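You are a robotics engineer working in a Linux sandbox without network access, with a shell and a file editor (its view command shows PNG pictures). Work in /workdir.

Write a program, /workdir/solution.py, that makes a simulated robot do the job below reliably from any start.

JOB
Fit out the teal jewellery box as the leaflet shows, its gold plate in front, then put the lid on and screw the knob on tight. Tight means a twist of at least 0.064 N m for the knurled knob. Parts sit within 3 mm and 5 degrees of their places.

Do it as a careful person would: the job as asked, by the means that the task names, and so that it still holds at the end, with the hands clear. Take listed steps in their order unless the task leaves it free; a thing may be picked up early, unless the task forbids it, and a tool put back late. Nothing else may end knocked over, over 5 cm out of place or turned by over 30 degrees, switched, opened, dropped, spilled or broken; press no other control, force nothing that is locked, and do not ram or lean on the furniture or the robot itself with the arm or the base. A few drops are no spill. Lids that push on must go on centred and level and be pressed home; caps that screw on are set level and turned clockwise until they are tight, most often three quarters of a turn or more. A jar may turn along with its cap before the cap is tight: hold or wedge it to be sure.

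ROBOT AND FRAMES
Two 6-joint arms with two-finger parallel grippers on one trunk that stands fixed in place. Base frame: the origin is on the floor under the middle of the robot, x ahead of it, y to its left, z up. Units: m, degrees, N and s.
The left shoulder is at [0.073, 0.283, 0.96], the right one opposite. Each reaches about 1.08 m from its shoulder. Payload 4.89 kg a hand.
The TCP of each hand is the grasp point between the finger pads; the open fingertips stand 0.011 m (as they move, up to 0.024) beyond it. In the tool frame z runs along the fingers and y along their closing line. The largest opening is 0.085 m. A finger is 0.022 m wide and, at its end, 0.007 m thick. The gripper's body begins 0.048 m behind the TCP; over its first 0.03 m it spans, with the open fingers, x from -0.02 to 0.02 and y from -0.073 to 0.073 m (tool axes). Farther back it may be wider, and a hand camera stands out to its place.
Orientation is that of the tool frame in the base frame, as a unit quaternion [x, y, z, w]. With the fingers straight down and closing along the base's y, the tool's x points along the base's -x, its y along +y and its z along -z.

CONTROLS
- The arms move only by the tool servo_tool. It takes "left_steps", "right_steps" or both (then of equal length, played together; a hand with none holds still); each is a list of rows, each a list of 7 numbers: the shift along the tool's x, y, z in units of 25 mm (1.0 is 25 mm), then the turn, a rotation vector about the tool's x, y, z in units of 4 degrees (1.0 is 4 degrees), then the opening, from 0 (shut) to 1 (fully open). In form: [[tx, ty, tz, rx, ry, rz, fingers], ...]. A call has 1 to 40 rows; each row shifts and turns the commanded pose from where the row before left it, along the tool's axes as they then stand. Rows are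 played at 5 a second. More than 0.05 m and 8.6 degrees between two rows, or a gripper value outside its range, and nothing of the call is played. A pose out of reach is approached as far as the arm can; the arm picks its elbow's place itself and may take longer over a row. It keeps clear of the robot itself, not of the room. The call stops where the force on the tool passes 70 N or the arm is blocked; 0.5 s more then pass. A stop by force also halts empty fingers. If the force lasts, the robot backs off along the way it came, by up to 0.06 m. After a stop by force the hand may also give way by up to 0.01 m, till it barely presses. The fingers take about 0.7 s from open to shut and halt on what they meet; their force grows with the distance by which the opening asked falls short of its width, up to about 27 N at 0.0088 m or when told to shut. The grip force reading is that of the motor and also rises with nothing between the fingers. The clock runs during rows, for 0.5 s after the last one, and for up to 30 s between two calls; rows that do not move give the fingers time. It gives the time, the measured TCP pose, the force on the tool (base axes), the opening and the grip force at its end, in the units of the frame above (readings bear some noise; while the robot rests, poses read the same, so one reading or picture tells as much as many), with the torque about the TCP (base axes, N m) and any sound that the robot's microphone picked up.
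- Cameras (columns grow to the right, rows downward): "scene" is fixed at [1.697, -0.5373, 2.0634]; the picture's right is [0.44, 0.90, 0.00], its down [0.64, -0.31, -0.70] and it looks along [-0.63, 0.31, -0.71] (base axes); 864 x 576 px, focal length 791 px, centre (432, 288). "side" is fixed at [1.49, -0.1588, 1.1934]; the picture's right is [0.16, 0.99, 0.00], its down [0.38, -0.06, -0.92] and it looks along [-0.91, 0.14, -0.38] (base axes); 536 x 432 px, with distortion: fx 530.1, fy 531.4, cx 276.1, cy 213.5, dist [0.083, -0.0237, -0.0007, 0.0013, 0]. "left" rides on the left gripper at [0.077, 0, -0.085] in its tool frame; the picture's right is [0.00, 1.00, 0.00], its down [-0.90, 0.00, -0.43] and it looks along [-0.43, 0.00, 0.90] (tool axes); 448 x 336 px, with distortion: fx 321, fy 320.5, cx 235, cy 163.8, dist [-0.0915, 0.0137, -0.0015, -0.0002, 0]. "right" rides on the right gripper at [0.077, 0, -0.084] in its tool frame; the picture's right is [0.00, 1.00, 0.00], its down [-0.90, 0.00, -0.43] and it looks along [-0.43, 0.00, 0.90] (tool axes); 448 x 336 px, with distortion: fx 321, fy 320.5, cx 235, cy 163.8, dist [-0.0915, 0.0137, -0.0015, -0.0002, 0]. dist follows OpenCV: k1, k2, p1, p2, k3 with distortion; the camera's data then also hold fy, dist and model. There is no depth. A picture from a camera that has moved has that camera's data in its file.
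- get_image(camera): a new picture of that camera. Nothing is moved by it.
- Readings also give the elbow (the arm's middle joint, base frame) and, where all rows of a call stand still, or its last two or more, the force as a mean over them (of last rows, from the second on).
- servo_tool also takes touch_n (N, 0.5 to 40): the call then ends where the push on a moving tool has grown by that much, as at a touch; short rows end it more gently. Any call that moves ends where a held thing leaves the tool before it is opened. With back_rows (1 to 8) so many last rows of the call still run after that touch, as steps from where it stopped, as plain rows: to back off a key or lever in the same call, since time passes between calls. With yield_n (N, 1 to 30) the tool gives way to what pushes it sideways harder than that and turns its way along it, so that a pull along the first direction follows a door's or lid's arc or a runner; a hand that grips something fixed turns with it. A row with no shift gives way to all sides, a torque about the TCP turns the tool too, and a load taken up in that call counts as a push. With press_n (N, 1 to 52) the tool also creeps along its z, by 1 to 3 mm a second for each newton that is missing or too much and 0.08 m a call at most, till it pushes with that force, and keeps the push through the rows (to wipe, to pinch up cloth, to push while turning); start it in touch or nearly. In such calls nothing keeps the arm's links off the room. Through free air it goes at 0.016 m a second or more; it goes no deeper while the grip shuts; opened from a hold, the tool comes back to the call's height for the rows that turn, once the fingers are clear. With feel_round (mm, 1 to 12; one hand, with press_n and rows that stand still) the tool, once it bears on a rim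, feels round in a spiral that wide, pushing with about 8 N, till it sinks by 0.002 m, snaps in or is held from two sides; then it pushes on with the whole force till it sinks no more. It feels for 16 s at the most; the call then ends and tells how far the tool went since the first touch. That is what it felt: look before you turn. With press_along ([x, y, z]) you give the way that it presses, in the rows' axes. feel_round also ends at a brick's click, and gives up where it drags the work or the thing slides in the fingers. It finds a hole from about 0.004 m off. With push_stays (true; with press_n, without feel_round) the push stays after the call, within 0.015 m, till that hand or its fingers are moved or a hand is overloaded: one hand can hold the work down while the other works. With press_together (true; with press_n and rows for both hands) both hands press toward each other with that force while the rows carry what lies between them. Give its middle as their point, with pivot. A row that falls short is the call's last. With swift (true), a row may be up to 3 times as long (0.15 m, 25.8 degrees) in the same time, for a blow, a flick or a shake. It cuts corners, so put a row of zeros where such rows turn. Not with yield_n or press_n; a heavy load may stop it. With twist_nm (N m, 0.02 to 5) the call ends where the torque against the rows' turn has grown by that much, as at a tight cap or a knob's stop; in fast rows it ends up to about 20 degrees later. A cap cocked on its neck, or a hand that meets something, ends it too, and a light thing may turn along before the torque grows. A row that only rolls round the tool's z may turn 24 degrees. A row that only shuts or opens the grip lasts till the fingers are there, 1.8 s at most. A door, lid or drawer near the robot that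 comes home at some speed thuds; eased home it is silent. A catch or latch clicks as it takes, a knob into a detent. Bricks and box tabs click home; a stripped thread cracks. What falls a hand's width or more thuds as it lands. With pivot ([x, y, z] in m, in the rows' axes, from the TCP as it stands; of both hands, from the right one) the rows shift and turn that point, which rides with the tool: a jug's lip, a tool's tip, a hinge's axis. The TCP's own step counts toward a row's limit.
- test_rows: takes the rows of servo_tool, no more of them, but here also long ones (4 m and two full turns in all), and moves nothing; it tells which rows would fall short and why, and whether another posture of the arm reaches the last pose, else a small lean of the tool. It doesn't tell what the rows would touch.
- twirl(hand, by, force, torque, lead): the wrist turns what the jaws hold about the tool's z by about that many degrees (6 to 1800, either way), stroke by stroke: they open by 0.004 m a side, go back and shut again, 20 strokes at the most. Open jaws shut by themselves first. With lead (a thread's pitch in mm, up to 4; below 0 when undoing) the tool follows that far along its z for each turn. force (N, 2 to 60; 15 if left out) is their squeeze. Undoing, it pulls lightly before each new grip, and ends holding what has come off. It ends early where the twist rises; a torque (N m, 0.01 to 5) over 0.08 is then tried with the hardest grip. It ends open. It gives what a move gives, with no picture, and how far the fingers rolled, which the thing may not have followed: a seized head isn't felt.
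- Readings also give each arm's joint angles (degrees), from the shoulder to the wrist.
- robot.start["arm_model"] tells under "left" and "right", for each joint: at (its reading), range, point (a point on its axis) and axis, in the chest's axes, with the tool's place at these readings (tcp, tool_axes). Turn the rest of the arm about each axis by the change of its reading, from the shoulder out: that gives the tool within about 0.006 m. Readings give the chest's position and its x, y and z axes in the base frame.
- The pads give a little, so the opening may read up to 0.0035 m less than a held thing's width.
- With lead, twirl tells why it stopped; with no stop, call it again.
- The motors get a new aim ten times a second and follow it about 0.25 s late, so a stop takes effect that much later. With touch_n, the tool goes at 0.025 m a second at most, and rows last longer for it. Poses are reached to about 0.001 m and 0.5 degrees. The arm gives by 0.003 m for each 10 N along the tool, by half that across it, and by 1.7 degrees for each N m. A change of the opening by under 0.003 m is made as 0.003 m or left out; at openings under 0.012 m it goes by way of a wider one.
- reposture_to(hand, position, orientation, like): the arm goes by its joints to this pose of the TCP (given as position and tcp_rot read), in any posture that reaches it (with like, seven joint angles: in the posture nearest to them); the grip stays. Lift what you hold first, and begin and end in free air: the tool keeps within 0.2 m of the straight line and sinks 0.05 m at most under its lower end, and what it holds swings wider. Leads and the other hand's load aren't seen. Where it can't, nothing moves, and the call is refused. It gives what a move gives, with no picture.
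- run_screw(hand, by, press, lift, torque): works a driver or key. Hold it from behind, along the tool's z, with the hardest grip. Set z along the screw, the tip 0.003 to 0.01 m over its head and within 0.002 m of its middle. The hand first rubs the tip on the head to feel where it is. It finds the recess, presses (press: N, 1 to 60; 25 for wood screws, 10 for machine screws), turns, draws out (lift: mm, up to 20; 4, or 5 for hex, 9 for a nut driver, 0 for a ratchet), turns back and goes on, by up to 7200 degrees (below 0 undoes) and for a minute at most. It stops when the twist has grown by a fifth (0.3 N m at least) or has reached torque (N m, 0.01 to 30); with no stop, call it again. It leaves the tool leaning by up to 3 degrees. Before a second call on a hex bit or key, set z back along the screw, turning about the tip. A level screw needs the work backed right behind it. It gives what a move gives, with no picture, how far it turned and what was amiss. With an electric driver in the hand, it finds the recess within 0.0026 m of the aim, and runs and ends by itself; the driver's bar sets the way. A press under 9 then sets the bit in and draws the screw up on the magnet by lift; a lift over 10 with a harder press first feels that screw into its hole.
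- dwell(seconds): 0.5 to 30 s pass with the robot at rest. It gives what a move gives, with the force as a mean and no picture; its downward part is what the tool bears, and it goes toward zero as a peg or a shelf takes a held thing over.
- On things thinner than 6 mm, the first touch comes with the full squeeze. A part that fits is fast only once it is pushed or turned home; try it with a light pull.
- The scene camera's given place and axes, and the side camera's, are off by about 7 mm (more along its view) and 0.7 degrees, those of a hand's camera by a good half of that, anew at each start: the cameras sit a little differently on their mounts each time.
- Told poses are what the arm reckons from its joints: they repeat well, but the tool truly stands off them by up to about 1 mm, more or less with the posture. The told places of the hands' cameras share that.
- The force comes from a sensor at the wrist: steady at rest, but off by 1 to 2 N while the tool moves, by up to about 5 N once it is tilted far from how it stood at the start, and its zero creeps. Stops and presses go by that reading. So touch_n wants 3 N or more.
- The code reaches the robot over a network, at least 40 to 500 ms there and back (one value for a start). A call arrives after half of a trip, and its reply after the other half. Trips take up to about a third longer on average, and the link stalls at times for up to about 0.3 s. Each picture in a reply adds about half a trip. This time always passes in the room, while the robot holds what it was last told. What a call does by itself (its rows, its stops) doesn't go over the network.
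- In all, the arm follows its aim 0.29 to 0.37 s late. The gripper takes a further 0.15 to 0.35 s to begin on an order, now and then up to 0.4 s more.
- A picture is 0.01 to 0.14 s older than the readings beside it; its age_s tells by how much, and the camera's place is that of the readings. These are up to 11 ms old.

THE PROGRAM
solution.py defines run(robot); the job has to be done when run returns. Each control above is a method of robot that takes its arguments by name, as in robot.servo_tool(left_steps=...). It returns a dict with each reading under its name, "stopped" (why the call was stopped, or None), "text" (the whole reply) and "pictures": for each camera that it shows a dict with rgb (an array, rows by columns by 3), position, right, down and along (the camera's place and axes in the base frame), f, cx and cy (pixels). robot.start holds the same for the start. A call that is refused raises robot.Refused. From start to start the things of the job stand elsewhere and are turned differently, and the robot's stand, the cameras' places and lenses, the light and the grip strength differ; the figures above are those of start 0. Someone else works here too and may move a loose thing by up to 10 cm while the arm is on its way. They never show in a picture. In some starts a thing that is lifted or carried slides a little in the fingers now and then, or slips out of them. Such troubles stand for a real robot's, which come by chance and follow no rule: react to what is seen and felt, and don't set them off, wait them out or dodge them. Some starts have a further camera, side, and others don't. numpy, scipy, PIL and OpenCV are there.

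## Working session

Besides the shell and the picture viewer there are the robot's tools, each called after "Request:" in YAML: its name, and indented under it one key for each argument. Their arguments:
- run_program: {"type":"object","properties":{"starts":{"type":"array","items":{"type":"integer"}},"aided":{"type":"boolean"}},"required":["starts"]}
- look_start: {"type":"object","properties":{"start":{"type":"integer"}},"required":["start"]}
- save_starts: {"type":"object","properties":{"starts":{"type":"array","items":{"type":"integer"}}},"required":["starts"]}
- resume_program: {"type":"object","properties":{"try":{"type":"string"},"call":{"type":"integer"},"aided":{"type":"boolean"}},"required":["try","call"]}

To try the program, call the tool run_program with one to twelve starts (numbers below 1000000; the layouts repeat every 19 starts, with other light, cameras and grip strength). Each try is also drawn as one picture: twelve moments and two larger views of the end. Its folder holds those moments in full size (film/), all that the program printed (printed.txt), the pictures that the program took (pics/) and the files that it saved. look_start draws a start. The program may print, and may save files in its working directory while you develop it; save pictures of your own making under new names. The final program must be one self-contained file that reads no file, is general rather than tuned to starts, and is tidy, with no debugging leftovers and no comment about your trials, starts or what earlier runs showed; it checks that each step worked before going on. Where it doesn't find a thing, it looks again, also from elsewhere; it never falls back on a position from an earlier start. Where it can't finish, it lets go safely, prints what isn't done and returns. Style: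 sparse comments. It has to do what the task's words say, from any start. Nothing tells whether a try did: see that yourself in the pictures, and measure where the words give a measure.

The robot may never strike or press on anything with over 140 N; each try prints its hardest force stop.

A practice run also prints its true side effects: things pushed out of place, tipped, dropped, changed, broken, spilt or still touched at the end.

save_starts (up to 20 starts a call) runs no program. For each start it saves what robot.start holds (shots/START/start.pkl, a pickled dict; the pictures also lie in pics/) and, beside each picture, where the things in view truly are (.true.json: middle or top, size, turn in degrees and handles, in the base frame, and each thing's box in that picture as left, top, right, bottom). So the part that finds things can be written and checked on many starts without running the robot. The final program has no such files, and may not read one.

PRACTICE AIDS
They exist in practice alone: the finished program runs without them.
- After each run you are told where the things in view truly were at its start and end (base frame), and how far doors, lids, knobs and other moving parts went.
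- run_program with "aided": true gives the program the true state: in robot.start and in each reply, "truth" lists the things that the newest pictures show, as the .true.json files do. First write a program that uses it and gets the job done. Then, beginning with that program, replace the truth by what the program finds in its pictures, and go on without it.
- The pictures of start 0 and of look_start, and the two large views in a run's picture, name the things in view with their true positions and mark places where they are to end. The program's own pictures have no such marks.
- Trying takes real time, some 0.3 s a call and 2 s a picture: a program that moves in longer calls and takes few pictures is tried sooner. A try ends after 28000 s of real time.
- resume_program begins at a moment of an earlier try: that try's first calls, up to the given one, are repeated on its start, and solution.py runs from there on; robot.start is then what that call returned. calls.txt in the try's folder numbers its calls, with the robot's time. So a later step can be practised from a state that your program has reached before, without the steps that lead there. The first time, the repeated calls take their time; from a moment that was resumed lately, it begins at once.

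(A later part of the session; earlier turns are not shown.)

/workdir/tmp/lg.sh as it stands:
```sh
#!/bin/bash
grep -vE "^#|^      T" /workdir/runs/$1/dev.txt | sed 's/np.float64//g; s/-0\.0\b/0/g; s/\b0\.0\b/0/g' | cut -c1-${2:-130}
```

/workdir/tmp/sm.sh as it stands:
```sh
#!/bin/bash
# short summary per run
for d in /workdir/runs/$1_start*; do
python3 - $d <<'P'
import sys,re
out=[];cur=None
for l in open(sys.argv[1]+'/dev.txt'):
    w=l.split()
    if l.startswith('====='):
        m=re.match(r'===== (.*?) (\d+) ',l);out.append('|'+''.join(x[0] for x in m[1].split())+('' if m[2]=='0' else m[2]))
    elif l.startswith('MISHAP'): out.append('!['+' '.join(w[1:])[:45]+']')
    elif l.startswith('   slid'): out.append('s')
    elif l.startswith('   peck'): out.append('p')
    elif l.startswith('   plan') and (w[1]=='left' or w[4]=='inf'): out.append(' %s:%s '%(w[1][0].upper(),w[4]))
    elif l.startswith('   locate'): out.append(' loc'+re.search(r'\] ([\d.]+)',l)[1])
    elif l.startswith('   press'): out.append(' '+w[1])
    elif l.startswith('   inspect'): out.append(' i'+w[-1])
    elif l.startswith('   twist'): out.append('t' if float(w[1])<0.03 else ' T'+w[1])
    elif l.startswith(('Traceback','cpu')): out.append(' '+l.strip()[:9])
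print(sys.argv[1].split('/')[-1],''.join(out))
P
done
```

Request:
run_program:
  starts: [81,82,83,84,85,86,87,88,89,91,92,93]
  aided: true

```text
start 81: the program ran to its end; ended at 686 s after 305 calls; force stops 0; side effects: none; picture: runs/032_start81/film.png
truly, at the start (base frame, m): teal jewellery box middle [0.602, 0.058, 0.756], turned 78.0 degrees; long divider middle [0.409, 0.236, 0.761], turned 9.0 degrees; short divider middle [0.42, 0.163, 0.761], turned 9.0 degrees; short divider middle [0.414, 0.199, 0.761], turned 9.0 degrees; ring pad middle [0.664, -0.118, 0.758], turned -105.0 degrees; ring pad middle [0.931, -0.104, 0.758], turned -107.0 degrees; watch pillow middle [0.628, 0.214, 0.758], turned 167.0 degrees; earring pad middle [0.427, 0.057, 0.758], turned 121.0 degrees; teal box lid middle [0.867, 0.082, 0.763], turned -165.0 degrees; knurled knob middle [0.757, -0.085, 0.749], turned 55.0 degrees; leaflet middle [0.707, 0.39, 0.873], turned 3.0 degrees; divider rack middle [0.414, 0.199, 0.749], turned 9.0 degrees
truly, at the end (base frame, m): teal jewellery box middle [0.602, 0.058, 0.756], turned 78.0 degrees; long divider middle [0.601, 0.058, 0.758], turned 78.0 degrees; short divider middle [0.595, 0.031, 0.758], turned 169.0 degrees; short divider middle [0.607, 0.086, 0.758], turned 168.0 degrees; ring pad middle [0.563, 0.01, 0.763], turned -101.0 degrees; ring pad middle [0.617, -0.002, 0.763], turned -102.0 degrees; watch pillow middle [0.628, 0.053, 0.763], turned 78.0 degrees; earring pad middle [0.586, 0.118, 0.763], turned 79.0 degrees; teal box lid middle [0.601, 0.058, 0.781], turned -102.0 degrees; knurled knob middle [0.601, 0.058, 0.809], turned 56.0 degrees
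truly, parts that move: red gift tray left inner wall turns from 90 (shut) to 0 (open) degrees: 0 at the start, 0 to 0 on the way, 0 at the end; red gift tray left front ear turns from 90 (shut) to 0 (open) degrees: 0 at the start, 0 to 0 on the way, 0 at the end; red gift tray left wall top turns from 90 (shut) to 0 (open) degrees: 0 at the start, 0 to 0 on the way, 0 at the end; red gift tray left outer wall turns from 90 (shut) to 0 (open) degrees: 0 at the start, 0 to 0 on the way, 0 at the end

start 82: the program ran to its end; ended at 635 s after 307 calls; force stops 0; side effects: none; picture: runs/032_start82/film.png
truly, at the start (base frame, m): teal jewellery box middle [0.625, 0.001, 0.756], turned 8.0 degrees; long divider middle [0.36, 0.058, 0.761], turned -12.0 degrees; short divider middle [0.344, -0.015, 0.761], turned -12.0 degrees; short divider middle [0.352, 0.021, 0.761], turned -12.0 degrees; ring pad middle [0.476, 0.131, 0.758], turned -60.0 degrees; ring pad middle [0.892, -0.154, 0.758], turned 52.0 degrees; watch pillow middle [0.982, -0.096, 0.758], turned 71.0 degrees; earring pad middle [0.677, -0.124, 0.758], turned -162.0 degrees; teal box lid middle [0.88, 0.05, 0.763], turned -21.0 degrees; knurled knob middle [0.761, -0.089, 0.749], turned -123.0 degrees; leaflet middle [0.643, 0.343, 0.873], turned -5.0 degrees; divider rack middle [0.352, 0.021, 0.749], turned -12.0 degrees
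truly, at the end (base frame, m): teal jewellery box middle [0.625, 0.001, 0.756], turned 8.0 degrees; long divider middle [0.625, 0.001, 0.758], turned -172.0 degrees; short divider middle [0.597, -0.003, 0.758], turned -82.0 degrees; short divider middle [0.652, 0.005, 0.758], turned -81.0 degrees; ring pad middle [0.566, 0.021, 0.763], turned 8.0 degrees; ring pad middle [0.574, -0.035, 0.763], turned 8.0 degrees; watch pillow middle [0.629, -0.025, 0.763], turned 9.0 degrees; earring pad middle [0.677, 0.037, 0.763], turned -171.0 degrees; teal box lid middle [0.626, 0.001, 0.781], turned -172.0 degrees; knurled knob middle [0.626, 0.001, 0.809], turned -176.0 degrees
truly, parts that move: red gift tray left inner wall turns from 90 (shut) to 0 (open) degrees: 0 at the start, 0 to 0 on the way, 0 at the end; red gift tray left front ear turns from 90 (shut) to 0 (open) degrees: 0 at the start, 0 to 0 on the way, 0 at the end; red gift tray left outer wall turns from 90 (shut) to 0 (open) degrees: 0 at the start, 0 to 0 on the way, 0 at the end; red gift tray left back ear turns from 90 (shut) to 0 (open) degrees: 0 at the start, 0 to 0 on the way, 0 at the end; red gift tray left wall top turns from 90 (shut) to 0 (open) degrees: 0 at the start, 0 to 0 on the way, 0 at the end

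start 83: the program ran to its end; ended at 661 s after 310 calls; force stops 0; side effects: none; picture: runs/032_start83/film.png
truly, at the start (base frame, m): teal jewellery box middle [0.666, 0.125, 0.756], turned 110.0 degrees; long divider middle [0.442, 0.197, 0.761], turned 9.0 degrees; short divider middle [0.453, 0.124, 0.761], turned 9.0 degrees; short divider middle [0.447, 0.161, 0.761], turned 9.0 degrees; ring pad middle [0.417, -0.09, 0.758], turned 159.0 degrees; ring pad middle [0.925, -0.059, 0.758], turned 161.0 degrees; watch pillow middle [0.757, -0.038, 0.758], turned 16.0 degrees; earring pad middle [0.535, -0.089, 0.758], turned 103.0 degrees; teal box lid middle [0.939, 0.085, 0.763], turned -20.0 degrees; knurled knob middle [0.788, -0.101, 0.749], turned -145.0 degrees; leaflet middle [0.736, 0.393, 0.873], turned -2.0 degrees; divider rack middle [0.447, 0.161, 0.749], turned 9.0 degrees
truly, at the end (base frame, m): teal jewellery box middle [0.666, 0.124, 0.756], turned 110.0 degrees; long divider middle [0.666, 0.124, 0.758], turned 109.0 degrees; short divider middle [0.676, 0.098, 0.758], turned 19.0 degrees; short divider middle [0.657, 0.15, 0.758], turned 19.0 degrees; ring pad middle [0.659, 0.063, 0.763], turned 109.0 degrees; ring pad middle [0.711, 0.08, 0.763], turned 109.0 degrees; watch pillow middle [0.693, 0.132, 0.763], turned 108.0 degrees; earring pad middle [0.621, 0.167, 0.763], turned 110.0 degrees; teal box lid middle [0.666, 0.124, 0.781], turned 110.0 degrees; knurled knob middle [0.666, 0.124, 0.809], turned 144.0 degrees
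truly, parts that move: red gift tray left inner wall turns from 90 (shut) to 0 (open) degrees: 0 at the start, 0 to 0 on the way, 0 at the end; red gift tray left wall top turns from 90 (shut) to 0 (open) degrees: 0 at the start, 0 to 0 on the way, 0 at the end; red gift tray left front ear turns from 90 (shut) to 0 (open) degrees: 0 at the start, 0 to 0 on the way, 0 at the end; red gift tray left outer wall turns from 90 (shut) to 0 (open) degrees: 0 at the start, 0 to 0 on the way, 0 at the end; red gift tray left back ear turns from 90 (shut) to 0 (open) degrees: 0 at the start, 0 to 0 on the way, 0 at the end

start 84: the program ran to its end; ended at 769 s after 333 calls; force stops 0; side effects: none; picture: runs/032_start84/film.png
truly, at the start (base frame, m): teal jewellery box middle [0.668, 0.023, 0.756], turned 3.0 degrees; long divider middle [0.47, -0.037, 0.761], turned -18.0 degrees; short divider middle [0.448, -0.108, 0.761], turned -18.0 degrees; short divider middle [0.459, -0.073, 0.761], turned -18.0 degrees; ring pad middle [0.354, 0.049, 0.758], turned 116.0 degrees; ring pad middle [0.689, -0.115, 0.758], turned 60.0 degrees; watch pillow middle [0.905, -0.126, 0.758], turned -126.0 degrees; earring pad middle [0.515, -0.201, 0.758], turned 162.0 degrees; teal box lid middle [0.915, 0.061, 0.763], turned -180.0 degrees; knurled knob middle [0.831, -0.05, 0.749], turned -39.0 degrees; leaflet middle [0.623, 0.243, 0.873], turned 1.0 degrees; divider rack middle [0.459, -0.073, 0.749], turned -18.0 degrees
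truly, at the end (base frame, m): teal jewellery box middle [0.602, 0.045, 0.756], turned 5.0 degrees; long divider middle [0.602, 0.045, 0.758], turned -175.0 degrees; short divider middle [0.574, 0.043, 0.758], turned -85.0 degrees; short divider middle [0.63, 0.048, 0.758], turned -85.0 degrees; ring pad middle [0.545, 0.068, 0.763], turned -175.0 degrees; ring pad middle [0.55, 0.012, 0.763], turned 5.0 degrees; watch pillow middle [0.605, 0.016, 0.763], turned -175.0 degrees; earring pad middle [0.656, 0.077, 0.763], turned -175.0 degrees; teal box lid middle [0.602, 0.044, 0.781], turned -175.0 degrees; knurled knob middle [0.602, 0.044, 0.809], turned -52.0 degrees
truly, parts that move: red gift tray left inner wall turns from 90 (shut) to 0 (open) degrees: 0 at the start, 0 to 0 on the way, 0 at the end

start 85: the program ran to its end; ended at 701 s after 309 calls; force stops 0; side effects: none; picture: runs/032_start85/film.png
truly, at the start (base frame, m): teal jewellery box middle [0.674, 0.151, 0.756], turned 7.0 degrees; long divider middle [0.439, 0.189, 0.761], turned -15.0 degrees; short divider middle [0.42, 0.117, 0.761], turned -15.0 degrees; short divider middle [0.43, 0.153, 0.761], turned -15.0 degrees; ring pad middle [0.431, 0.276, 0.758], turned -136.0 degrees; ring pad middle [0.814, -0.025, 0.758], turned 85.0 degrees; watch pillow middle [1.005, -0.033, 0.758], turned 7.0 degrees; earring pad middle [0.525, -0.024, 0.758], turned -52.0 degrees; teal box lid middle [0.911, 0.127, 0.763], turned -17.0 degrees; knurled knob middle [0.647, -0.065, 0.749], turned 105.0 degrees; leaflet middle [0.612, 0.454, 0.873], turned 2.0 degrees; divider rack middle [0.43, 0.153, 0.749], turned -15.0 degrees
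truly, at the end (base frame, m): teal jewellery box middle [0.677, 0.15, 0.756], turned 7.0 degrees; long divider middle [0.676, 0.15, 0.758], turned -173.0 degrees; short divider middle [0.648, 0.146, 0.758], turned -83.0 degrees; short divider middle [0.704, 0.154, 0.758], turned -82.0 degrees; ring pad middle [0.625, 0.114, 0.763], turned -173.0 degrees; ring pad middle [0.618, 0.17, 0.763], turned 8.0 degrees; watch pillow middle [0.679, 0.121, 0.763], turned 7.0 degrees; earring pad middle [0.728, 0.185, 0.763], turned -83.0 degrees; teal box lid middle [0.677, 0.15, 0.781], turned 7.0 degrees; knurled knob middle [0.677, 0.15, 0.809], turned 26.0 degrees
truly, parts that move: red gift tray left inner wall turns from 90 (shut) to 0 (open) degrees: 0 at the start, 0 to 0 on the way, 0 at the end; red gift tray left front ear turns from 90 (shut) to 0 (open) degrees: 0 at the start, 0 to 0 on the way, 0 at the end; red gift tray left outer wall turns from 90 (shut) to 0 (open) degrees: 0 at the start, 0 to 0 on the way, 0 at the end; red gift tray left wall top turns from 90 (shut) to 0 (open) degrees: 0 at the start, 0 to 0 on the way, 0 at the end; red gift tray left back ear turns from 90 (shut) to 0 (open) degrees: 0 at the start, 0 to 0 on the way, 0 at the end

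start 86: the program ran to its end; ended at 729 s after 336 calls; force stops 0; side effects: none; picture: runs/032_start86/film.png
truly, at the start (base frame, m): teal jewellery box middle [0.628, 0.073, 0.756], turned -164.0 degrees; long divider middle [0.385, 0.156, 0.761], turned 6.0 degrees; short divider middle [0.393, 0.083, 0.761], turned 6.0 degrees; short divider middle [0.389, 0.119, 0.761], turned 6.0 degrees; ring pad middle [0.402, -0.082, 0.758], turned 93.0 degrees; ring pad middle [0.628, -0.13, 0.758], turned 154.0 degrees; watch pillow middle [0.871, -0.097, 0.758], turned -140.0 degrees; earring pad middle [0.49, -0.074, 0.758], turned -109.0 degrees; teal box lid middle [0.896, 0.064, 0.763], turned -20.0 degrees; knurled knob middle [0.622, -0.061, 0.749], turned 111.0 degrees; leaflet middle [0.733, 0.323, 0.873], turned 11.0 degrees; divider rack middle [0.389, 0.119, 0.749], turned 6.0 degrees
truly, at the end (base frame, m): teal jewellery box middle [0.628, 0.073, 0.756], turned -164.0 degrees; long divider middle [0.628, 0.073, 0.758], turned 16.0 degrees; short divider middle [0.655, 0.081, 0.758], turned 106.0 degrees; short divider middle [0.601, 0.066, 0.758], turned 106.0 degrees; ring pad middle [0.69, 0.062, 0.763], turned -164.0 degrees; ring pad middle [0.674, 0.115, 0.763], turned -164.0 degrees; watch pillow middle [0.62, 0.099, 0.763], turned -164.0 degrees; earring pad middle [0.583, 0.031, 0.763], turned -74.0 degrees; teal box lid middle [0.628, 0.073, 0.781], turned -164.0 degrees; knurled knob middle [0.628, 0.073, 0.809], turned 42.0 degrees
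truly, parts that move: red gift tray left inner wall turns from 90 (shut) to 0 (open) degrees: 0 at the start, 0 to 0 on the way, 0 at the end; red gift tray left wall top turns from 90 (shut) to 0 (open) degrees: 0 at the start, 0 to 0 on the way, 0 at the end; red gift tray left front ear turns from 90 (shut) to 0 (open) degrees: 0 at the start, 0 to 0 on the way, 0 at the end; red gift tray left back ear turns from 90 (shut) to 0 (open) degrees: 0 at the start, 0 to 0 on the way, 0 at the end; red gift tray left outer wall turns from 90 (shut) to 0 (open) degrees: 0 at the start, 0 to 0 on the way, 0 at the end

start 87: the program ran to its end; ended at 799 s after 347 calls; force stops 0; side effects: none; picture: runs/032_start87/film.png
truly, at the start (base frame, m): teal jewellery box middle [0.62, 0.015, 0.756], turned 4.0 degrees; long divider middle [0.366, 0.145, 0.761], turned 10.0 degrees; short divider middle [0.38, 0.072, 0.761], turned 10.0 degrees; short divider middle [0.373, 0.108, 0.761], turned 10.0 degrees; ring pad middle [0.378, -0.058, 0.758], turned -166.0 degrees; ring pad middle [0.868, 0.103, 0.758], turned -45.0 degrees; watch pillow middle [1.015, -0.079, 0.758], turned 94.0 degrees; earring pad middle [0.473, -0.069, 0.758], turned -27.0 degrees; teal box lid middle [0.806, -0.047, 0.763], turned -88.0 degrees; knurled knob middle [0.7, -0.127, 0.749], turned 141.0 degrees; leaflet middle [0.722, 0.348, 0.873], turned -5.0 degrees; divider rack middle [0.373, 0.108, 0.749], turned 10.0 degrees
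truly, at the end (base frame, m): teal jewellery box middle [0.618, 0.09, 0.756], turned 7.0 degrees; long divider middle [0.618, 0.09, 0.758], turned 7.0 degrees; short divider middle [0.59, 0.087, 0.758], turned 97.0 degrees; short divider middle [0.646, 0.094, 0.758], turned 97.0 degrees; ring pad middle [0.56, 0.11, 0.763], turned -173.0 degrees; ring pad middle [0.566, 0.056, 0.763], turned 7.0 degrees; watch pillow middle [0.62, 0.062, 0.763], turned 7.0 degrees; earring pad middle [0.67, 0.125, 0.763], turned 8.0 degrees; teal box lid middle [0.619, 0.09, 0.781], turned -172.0 degrees; knurled knob middle [0.619, 0.09, 0.809], turned 66.0 degrees
truly, parts that move: red gift tray left inner wall turns from 90 (shut) to 0 (open) degrees: 0 at the start, 0 to 0 on the way, 0 at the end; red gift tray left wall top turns from 90 (shut) to 0 (open) degrees: 0 at the start, 0 to 0 on the way, 0 at the end; red gift tray left back ear turns from 90 (shut) to 0 (open) degrees: 0 at the start, 0 to 0 on the way, 0 at the end; red gift tray left outer wall turns from 90 (shut) to 0 (open) degrees: 0 at the start, 0 to 0 on the way, 0 at the end; red gift tray left front ear turns from 90 (shut) to 0 (open) degrees: 0 at the start, 0 to 0 on the way, 0 at the end

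start 88: the program ran to its end; ended at 660 s after 316 calls; force stops 0; side effects: none; picture: runs/032_start88/film.png
truly, at the start (base frame, m): teal jewellery box middle [0.616, 0.037, 0.756], turned -158.0 degrees; long divider middle [0.371, 0.102, 0.761], turned -18.0 degrees; short divider middle [0.348, 0.032, 0.761], turned -18.0 degrees; short divider middle [0.359, 0.067, 0.761], turned -18.0 degrees; ring pad middle [0.384, -0.183, 0.758], turned -139.0 degrees; ring pad middle [0.963, -0.106, 0.758], turned 83.0 degrees; watch pillow middle [0.572, -0.165, 0.758], turned -89.0 degrees; earring pad middle [0.342, -0.066, 0.758], turned 8.0 degrees; teal box lid middle [0.848, 0.04, 0.763], turned 4.0 degrees; knurled knob middle [0.659, -0.2, 0.749], turned -112.0 degrees; leaflet middle [0.632, 0.271, 0.873], turned 3.0 degrees; divider rack middle [0.359, 0.067, 0.749], turned -18.0 degrees
truly, at the end (base frame, m): teal jewellery box middle [0.616, 0.037, 0.756], turned -159.0 degrees; long divider middle [0.616, 0.037, 0.758], turned -159.0 degrees; short divider middle [0.642, 0.047, 0.758], turned -69.0 degrees; short divider middle [0.59, 0.027, 0.758], turned -69.0 degrees; ring pad middle [0.678, 0.031, 0.763], turned -159.0 degrees; ring pad middle [0.658, 0.083, 0.763], turned -159.0 degrees; watch pillow middle [0.607, 0.062, 0.763], turned -159.0 degrees; earring pad middle [0.575, -0.01, 0.763], turned 21.0 degrees; teal box lid middle [0.616, 0.037, 0.781], turned 21.0 degrees; knurled knob middle [0.616, 0.037, 0.809], turned -179.0 degrees
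truly, parts that move: red gift tray left inner wall turns from 90 (shut) to 0 (open) degrees: 0 at the start, 0 to 0 on the way, 0 at the end

start 89: the program ran to its end; ended at 907 s after 364 calls; force stops 0; side effects: none; picture: runs/032_start89/film.png
truly, at the start (base frame, m): teal jewellery box middle [0.679, 0.133, 0.756], turned 1.0 degrees; long divider middle [0.457, 0.221, 0.761], turned -2.0 degrees; short divider middle [0.455, 0.147, 0.761], turned -2.0 degrees; short divider middle [0.456, 0.184, 0.761], turned -2.0 degrees; ring pad middle [0.378, -0.016, 0.758], turned 131.0 degrees; ring pad middle [0.859, 0.01, 0.758], turned 0.0 degrees; watch pillow middle [0.733, 0.257, 0.758], turned 13.0 degrees; earring pad middle [0.48, 0.077, 0.758], turned 22.0 degrees; teal box lid middle [0.944, 0.176, 0.763], turned -97.0 degrees; knurled knob middle [0.779, -0.004, 0.749], turned 173.0 degrees; leaflet middle [0.702, 0.44, 0.873], turned 5.0 degrees; divider rack middle [0.456, 0.184, 0.749], turned -2.0 degrees
truly, at the end (base frame, m): teal jewellery box middle [0.679, 0.135, 0.756], turned 1.0 degrees; long divider middle [0.679, 0.135, 0.758], turned -179.0 degrees; short divider middle [0.651, 0.135, 0.758], turned -89.0 degrees; short divider middle [0.707, 0.136, 0.758], turned -88.0 degrees; ring pad middle [0.623, 0.161, 0.763], turned -179.0 degrees; ring pad middle [0.624, 0.106, 0.763], turned 1.0 degrees; watch pillow middle [0.679, 0.107, 0.763], turned 1.0 degrees; earring pad middle [0.734, 0.164, 0.763], turned 0.0 degrees; teal box lid middle [0.679, 0.136, 0.781], turned 1.0 degrees; knurled knob middle [0.679, 0.136, 0.809], turned 147.0 degrees
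truly, parts that move: red gift tray left inner wall turns from 90 (shut) to 0 (open) degrees: 0 at the start, 0 to 0 on the way, 0 at the end; red gift tray left wall top turns from 90 (shut) to 0 (open) degrees: 0 at the start, 0 to 0 on the way, 0 at the end; red gift tray left back ear turns from 90 (shut) to 0 (open) degrees: 0 at the start, 0 to 0 on the way, 0 at the end; red gift tray left outer wall turns from 90 (shut) to 0 (open) degrees: 0 at the start, 0 to 0 on the way, 0 at the end

start 91: the program ran to its end; ended at 616 s after 311 calls; force stops 0; side effects: none; picture: runs/032_start91/film.png
truly, at the start (base frame, m): teal jewellery box middle [0.645, 0.124, 0.756], turned 0.0 degrees; long divider middle [0.426, 0.139, 0.761], turned -21.0 degrees; short divider middle [0.398, 0.07, 0.761], turned -21.0 degrees; short divider middle [0.412, 0.105, 0.761], turned -21.0 degrees; ring pad middle [0.532, 0.252, 0.758], turned 65.0 degrees; ring pad middle [0.932, 0.105, 0.758], turned -89.0 degrees; watch pillow middle [0.829, 0.03, 0.758], turned -84.0 degrees; earring pad middle [0.392, -0.055, 0.758], turned 10.0 degrees; teal box lid middle [0.868, 0.249, 0.763], turned 1.0 degrees; knurled knob middle [0.65, -0.03, 0.749], turned -24.0 degrees; leaflet middle [0.727, 0.437, 0.873], turned -1.0 degrees; divider rack middle [0.412, 0.105, 0.749], turned -21.0 degrees
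truly, at the end (base frame, m): teal jewellery box middle [0.647, 0.124, 0.756], turned 0.0 degrees; long divider middle [0.646, 0.124, 0.758], turned -180.0 degrees; short divider middle [0.619, 0.124, 0.758], turned -90.0 degrees; short divider middle [0.674, 0.124, 0.758], turned -90.0 degrees; ring pad middle [0.591, 0.151, 0.763], turned 0.0 degrees; ring pad middle [0.591, 0.097, 0.763], turned 0.0 degrees; watch pillow middle [0.647, 0.095, 0.763], turned 180.0 degrees; earring pad middle [0.703, 0.153, 0.763], turned 0.0 degrees; teal box lid middle [0.647, 0.125, 0.781], turned 0.0 degrees; knurled knob middle [0.647, 0.125, 0.809], turned -61.0 degrees
truly, parts that move: red gift tray left inner wall turns from 90 (shut) to 0 (open) degrees: 0 at the start, 0 to 0 on the way, 0 at the end; red gift tray left wall top turns from 90 (shut) to 0 (open) degrees: 0 at the start, 0 to 0 on the way, 0 at the end; red gift tray left outer wall turns from 90 (shut) to 0 (open) degrees: 0 at the start, 0 to 0 on the way, 0 at the end; red gift tray left front ear turns from 90 (shut) to 0 (open) degrees: 0 at the start, 0 to 0 on the way, 0 at the end

start 92: the program ran to its end; ended at 728 s after 310 calls; force stops 0; side effects: none; picture: runs/032_start92/film.png
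truly, at the start (base frame, m): teal jewellery box middle [0.668, 0.126, 0.756], turned 163.0 degrees; long divider middle [0.452, 0.165, 0.761], turned -6.0 degrees; short divider middle [0.444, 0.091, 0.761], turned -6.0 degrees; short divider middle [0.448, 0.128, 0.761], turned -6.0 degrees; ring pad middle [0.356, -0.018, 0.758], turned 122.0 degrees; ring pad middle [0.636, -0.108, 0.758], turned 17.0 degrees; watch pillow middle [0.563, -0.027, 0.758], turned 60.0 degrees; earring pad middle [0.44, -0.053, 0.758], turned 116.0 degrees; teal box lid middle [0.947, 0.081, 0.763], turned 24.0 degrees; knurled knob middle [0.795, -0.07, 0.749], turned 84.0 degrees; leaflet middle [0.656, 0.369, 0.873], turned -2.0 degrees; divider rack middle [0.448, 0.128, 0.749], turned -6.0 degrees
truly, at the end (base frame, m): teal jewellery box middle [0.668, 0.122, 0.756], turned 163.0 degrees; long divider middle [0.669, 0.122, 0.758], turned -17.0 degrees; short divider middle [0.695, 0.114, 0.758], turned -107.0 degrees; short divider middle [0.642, 0.13, 0.758], turned -107.0 degrees; ring pad middle [0.713, 0.079, 0.763], turned 163.0 degrees; ring pad middle [0.729, 0.132, 0.763], turned -17.0 degrees; watch pillow middle [0.677, 0.148, 0.763], turned 163.0 degrees; earring pad middle [0.607, 0.112, 0.763], turned 73.0 degrees; teal box lid middle [0.669, 0.122, 0.781], turned 163.0 degrees; knurled knob middle [0.669, 0.122, 0.809], turned 9.0 degrees
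truly, parts that move: red gift tray left inner wall turns from 90 (shut) to 0 (open) degrees: 0 at the start, 0 to 0 on the way, 0 at the end; red gift tray left wall top turns from 90 (shut) to 0 (open) degrees: 0 at the start, 0 to 0 on the way, 0 at the end; red gift tray left outer wall turns from 90 (shut) to 0 (open) degrees: 0 at the start, 0 to 0 on the way, 0 at the end; red gift tray left back ear turns from 90 (shut) to 0 (open) degrees: 0 at the start, 0 to 0 on the way, 0 at the end

start 93: the program ran to its end; ended at 708 s after 320 calls; force stops 0; side effects: none; picture: runs/032_start93/film.png
truly, at the start (base frame, m): teal jewellery box middle [0.67, -0.045, 0.756], turned 1.0 degrees; long divider middle [0.4, 0.049, 0.761], turned 18.0 degrees; short divider middle [0.423, -0.022, 0.761], turned 18.0 degrees; short divider middle [0.412, 0.014, 0.761], turned 18.0 degrees; ring pad middle [0.535, -0.194, 0.758], turned -173.0 degrees; ring pad middle [0.929, -0.214, 0.758], turned -55.0 degrees; watch pillow middle [0.697, -0.258, 0.758], turned -66.0 degrees; earring pad middle [0.428, -0.229, 0.758], turned 62.0 degrees; teal box lid middle [0.903, 0.004, 0.763], turned -40.0 degrees; knurled knob middle [0.766, -0.215, 0.749], turned -78.0 degrees; leaflet middle [0.668, 0.238, 0.873], turned 3.0 degrees; divider rack middle [0.412, 0.014, 0.749], turned 18.0 degrees
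truly, at the end (base frame, m): teal jewellery box middle [0.67, -0.047, 0.756], turned 1.0 degrees; long divider middle [0.67, -0.047, 0.758], turned 1.0 degrees; short divider middle [0.642, -0.047, 0.758], turned 91.0 degrees; short divider middle [0.698, -0.046, 0.758], turned 92.0 degrees; ring pad middle [0.614, -0.076, 0.763], turned -179.0 degrees; ring pad middle [0.613, -0.021, 0.763], turned 1.0 degrees; watch pillow middle [0.67, -0.076, 0.763], turned -178.0 degrees; earring pad middle [0.724, -0.017, 0.763], turned 91.0 degrees; teal box lid middle [0.669, -0.047, 0.781], turned -179.0 degrees; knurled knob middle [0.669, -0.047, 0.809], turned -98.0 degrees
truly, parts that move: red gift tray left inner wall turns from 90 (shut) to 0 (open) degrees: 0 at the start, 0 to 0 on the way, 0 at the end; red gift tray left wall top turns from 90 (shut) to 0 (open) degrees: 0 at the start, 0 to 0 on the way, 0 at the end; red gift tray left front ear turns from 90 (shut) to 0 (open) degrees: 0 at the start, 0 to 0 on the way, 0 at the end
```

```bash
cd /workdir && bash tmp/sm.sh 032 | sed -E 's/ -?[0-9]\.[0-9] i[0-9.]+//g' | cut -c1-400 && python3 tmp/ck.py 032 | cut -c1-150; for d in runs/032_*; do grep -A12 -m1 "===== long" $d/dev.txt | grep -m1 "refit box" | awk '{printf "%s ", $(NF-1)}'; done
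```

```text
032_start81 |ld 0.1s|sds|sds|rpp|rpp|wpp|epp|lp|ktttttt T0.110 -0.1 cpu 21.04
032_start82 |ld 1.0s|sds|sds|rpp|rpp|wpp|eppp|lp|ktttttt T0.115 0.0 cpu 20.39
032_start83 |ld 0.0s|sds|sds|rpp|rpp|wpp|epp|lp|ktttttt T0.110 -0.1 cpu 20.08
032_start84 |ld 1.4![the box is not where it was]|ld1 loc0.9 1.6s|sds|sds|rpp|rpp|wpp|epp|lp|ktttttt T0.110 -0.0 cpu 28.71
032_start85 |ld 0.4s|sds|sds|rpp|rpp|wpp|epp|lp|ktttttt T0.205 0.1 cpu 20.29
032_start86 |ld 0.5ssss|sds|sds|rpp|rpp|wpp|epp|lp|ktttttt T0.115 0.1 cpu 20.41
032_start87 |ld 16.5![the box is not where it was]|ld1 loc0.95 0.4s|sds|sds|rpp|rpp|wp R:inf  loc0.95p|epp|lp|k T0.035ttttt T0.120 0.2 cpu 43.01
032_start88 |ld -0.0ss|sds|sds|rpp|rpp|wpp|epp|lp|ktttttt T0.115 0.3 cpu 18.46
032_start89 |ld 0.9s|sds|sds|rpp|rpp|wp![the watch pillow is not where it was]|wp1 loc0.89 loc0.91p|epp|lpp loc0.74![the lid is not in its seat]|l1 loc0.73|ktttttt T0.200 -0.0 cpu 55.27
032_start91 |ld 1.0s|sds|sds|rpp|rpp|wpp|eppp|lp|ktttttt T0.105 0.1 cpu 20.65
032_start92 |ld 0.8s|sds|sds|rpp|rpp|wpp|epp|lp|ktttttt T0.095 0.2 cpu 20.84
032_start93 |ld 0.8ss|sds|sds|rpp|rpp|wpp|epp|lp|k T0.035ttttt T0.220 0.1 cpu 19.33
032_start81 OK  xy 1.4 z 0.5 yaw 1 n=9  
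032_start82 OK  xy 1.5 z 0.5 yaw 1 n=9  
032_start83 OK  xy 1.8 z 0.5 yaw 2 n=9  
032_start84 OK  xy 1.5 z 0.5 yaw 0 n=9  
032_start85 OK  xy 2.0 z 0.5 yaw 1 n=9  
032_start86 OK  xy 1.1 z 0.5 yaw 0 n=9  
032_start87 OK  xy 1.5 z 0.5 yaw 1 n=9  
032_start88 OK  xy 1.5 z 0.5 yaw 0 n=9  
032_start89 OK  xy 1.0 z 0.5 yaw 1 n=9  
032_start91 OK  xy 1.3 z 0.5 yaw 0 n=9  
032_start92 OK  xy 1.0 z 0.5 yaw 0 n=9  
032_start93 OK  xy 1.6 z 0.5 yaw 1 n=9  
0.95 0.95 0.96 0.0 0.97 0.97 0.19 0.96 0.95 0.91 0.97 0.98 
```

```bash
cd /workdir && ls && cat build.sh && wc -l src/* && bash tmp/lg.sh 032_start89 | tail -40
```

```text
__pycache__
build.sh
hold
pics
runs
shots
solution.py
src
src_v1
start0
tmp
#!/bin/bash
cd /workdir
if [ "$1" = final ]; then cat src/*.py | grep -vE '^\s*note\(' > solution.py
else cat src/*.py tmp/hook.py > solution.py; for f in "$@"; do cat tmp/$f.py >> solution.py; done; fi
python3 -m py_compile solution.py
   74 src/a_core.py
  160 src/b_models.py
  545 src/c_vision.py
  231 src/d_arm.py
  244 src/e_job.py
  532 src/f_job.py
 1786 total
   inspect (0.6 1.3 0 | 0 0 0.2) 0.31
===== earring pad 0 (479.5 76.8 740.0 | 0 0 22.1)
   plan right 1824 61 21 (0, '(0 0 32.9 | -180.0 0 -90.0)', 0, '(733.0 161.1 744.6 | 0 0 1.2)')
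   refit earring pad (0.9 0.1 0 | 0 0 -0.2) 0.91 0.95
   refit box (0.1 0.5 0 | 0 0 0) 0.92 None
   load (0.2 -1.0 0.2 | -1.4 0 0.2) 0.8
   peck 0 0 (0 -0.1 16.8 | 0.2 -0.1 0.1)
   press -0.1
   refit box (0.5 -0.6 0 | 0 0 0.2) 0.9 1.0
   inspect (0.1 0.2 0 | 0 0 -1.1) 0.86
===== lid 0 (943.3 176.4 738.2 | 0 0 83.4)
   plan right 936 6 44 (0, '(-6.0 10.4 60.1 | 180.0 45.0 120.0)', 45, '(678.7 132.1 757.8 | 0 0 -178.6)')
   refit lid (-1.4 -1.6 0 | 0 0 0.1) 0.62 1.0
   load (0.2 4.1 3.9 | -0.3 -0.2 0) 0.54
   peck 0 0 (-0.1 0.4 14.5 | 0.2 -0.2 0.1)
   peck 1 0 (0.5 0.2 3.3 | -0.1 0.1 0.1)
   press -0.5
   inspect (-0.6 3.3 0 | 0 0 -0.1) 0.81
   locate lid [0.678 0.135 0.76 ] 0.74 (677.8 135.3 757.2 | 0 0.1 1.3)
MISHAP the lid is not in its seat
===== lid 1 (677.8 135.3 757.2 | 0 0.1 1.3)
   follow box (0 2.6 0 | 0 0 -0.1) 0.96
   locate lid [0.678 0.135 0.76 ] 0.73 (677.7 135.3 757.3 | 0.1 0.1 1.3)
   press -0.5
   inspect (-0.6 0.6 0 | 0 0 0) 0.85
===== knob 0 (778.8 -3.8 740.0 | 0 0 70.4)
   plan right 192 61 6 (0, '(0 0 26.2 | 180.0 0 180.0)', 0, '(678.7 134.7 799.8 | 0 0 91.3)')
   refit knob (0.4 -0.4 0 | 0 0 0) 0.96 1.0
   load (0.3 -0.1 -0.4 | 0 -0.5 0) 0.51
   refit lid (0.2 0 0 | 0 0 0.1) 0.93 1.0
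   knob at (0.5 0.6 46.9 | 0.2 0.1 150.5)
   twist 0.010
   twist 0.005
   twist 0.015
   twist 0.010
   twist -0.005
   twist 0.015
   twist 0.200
   press 0
cpu 55.273335144
```

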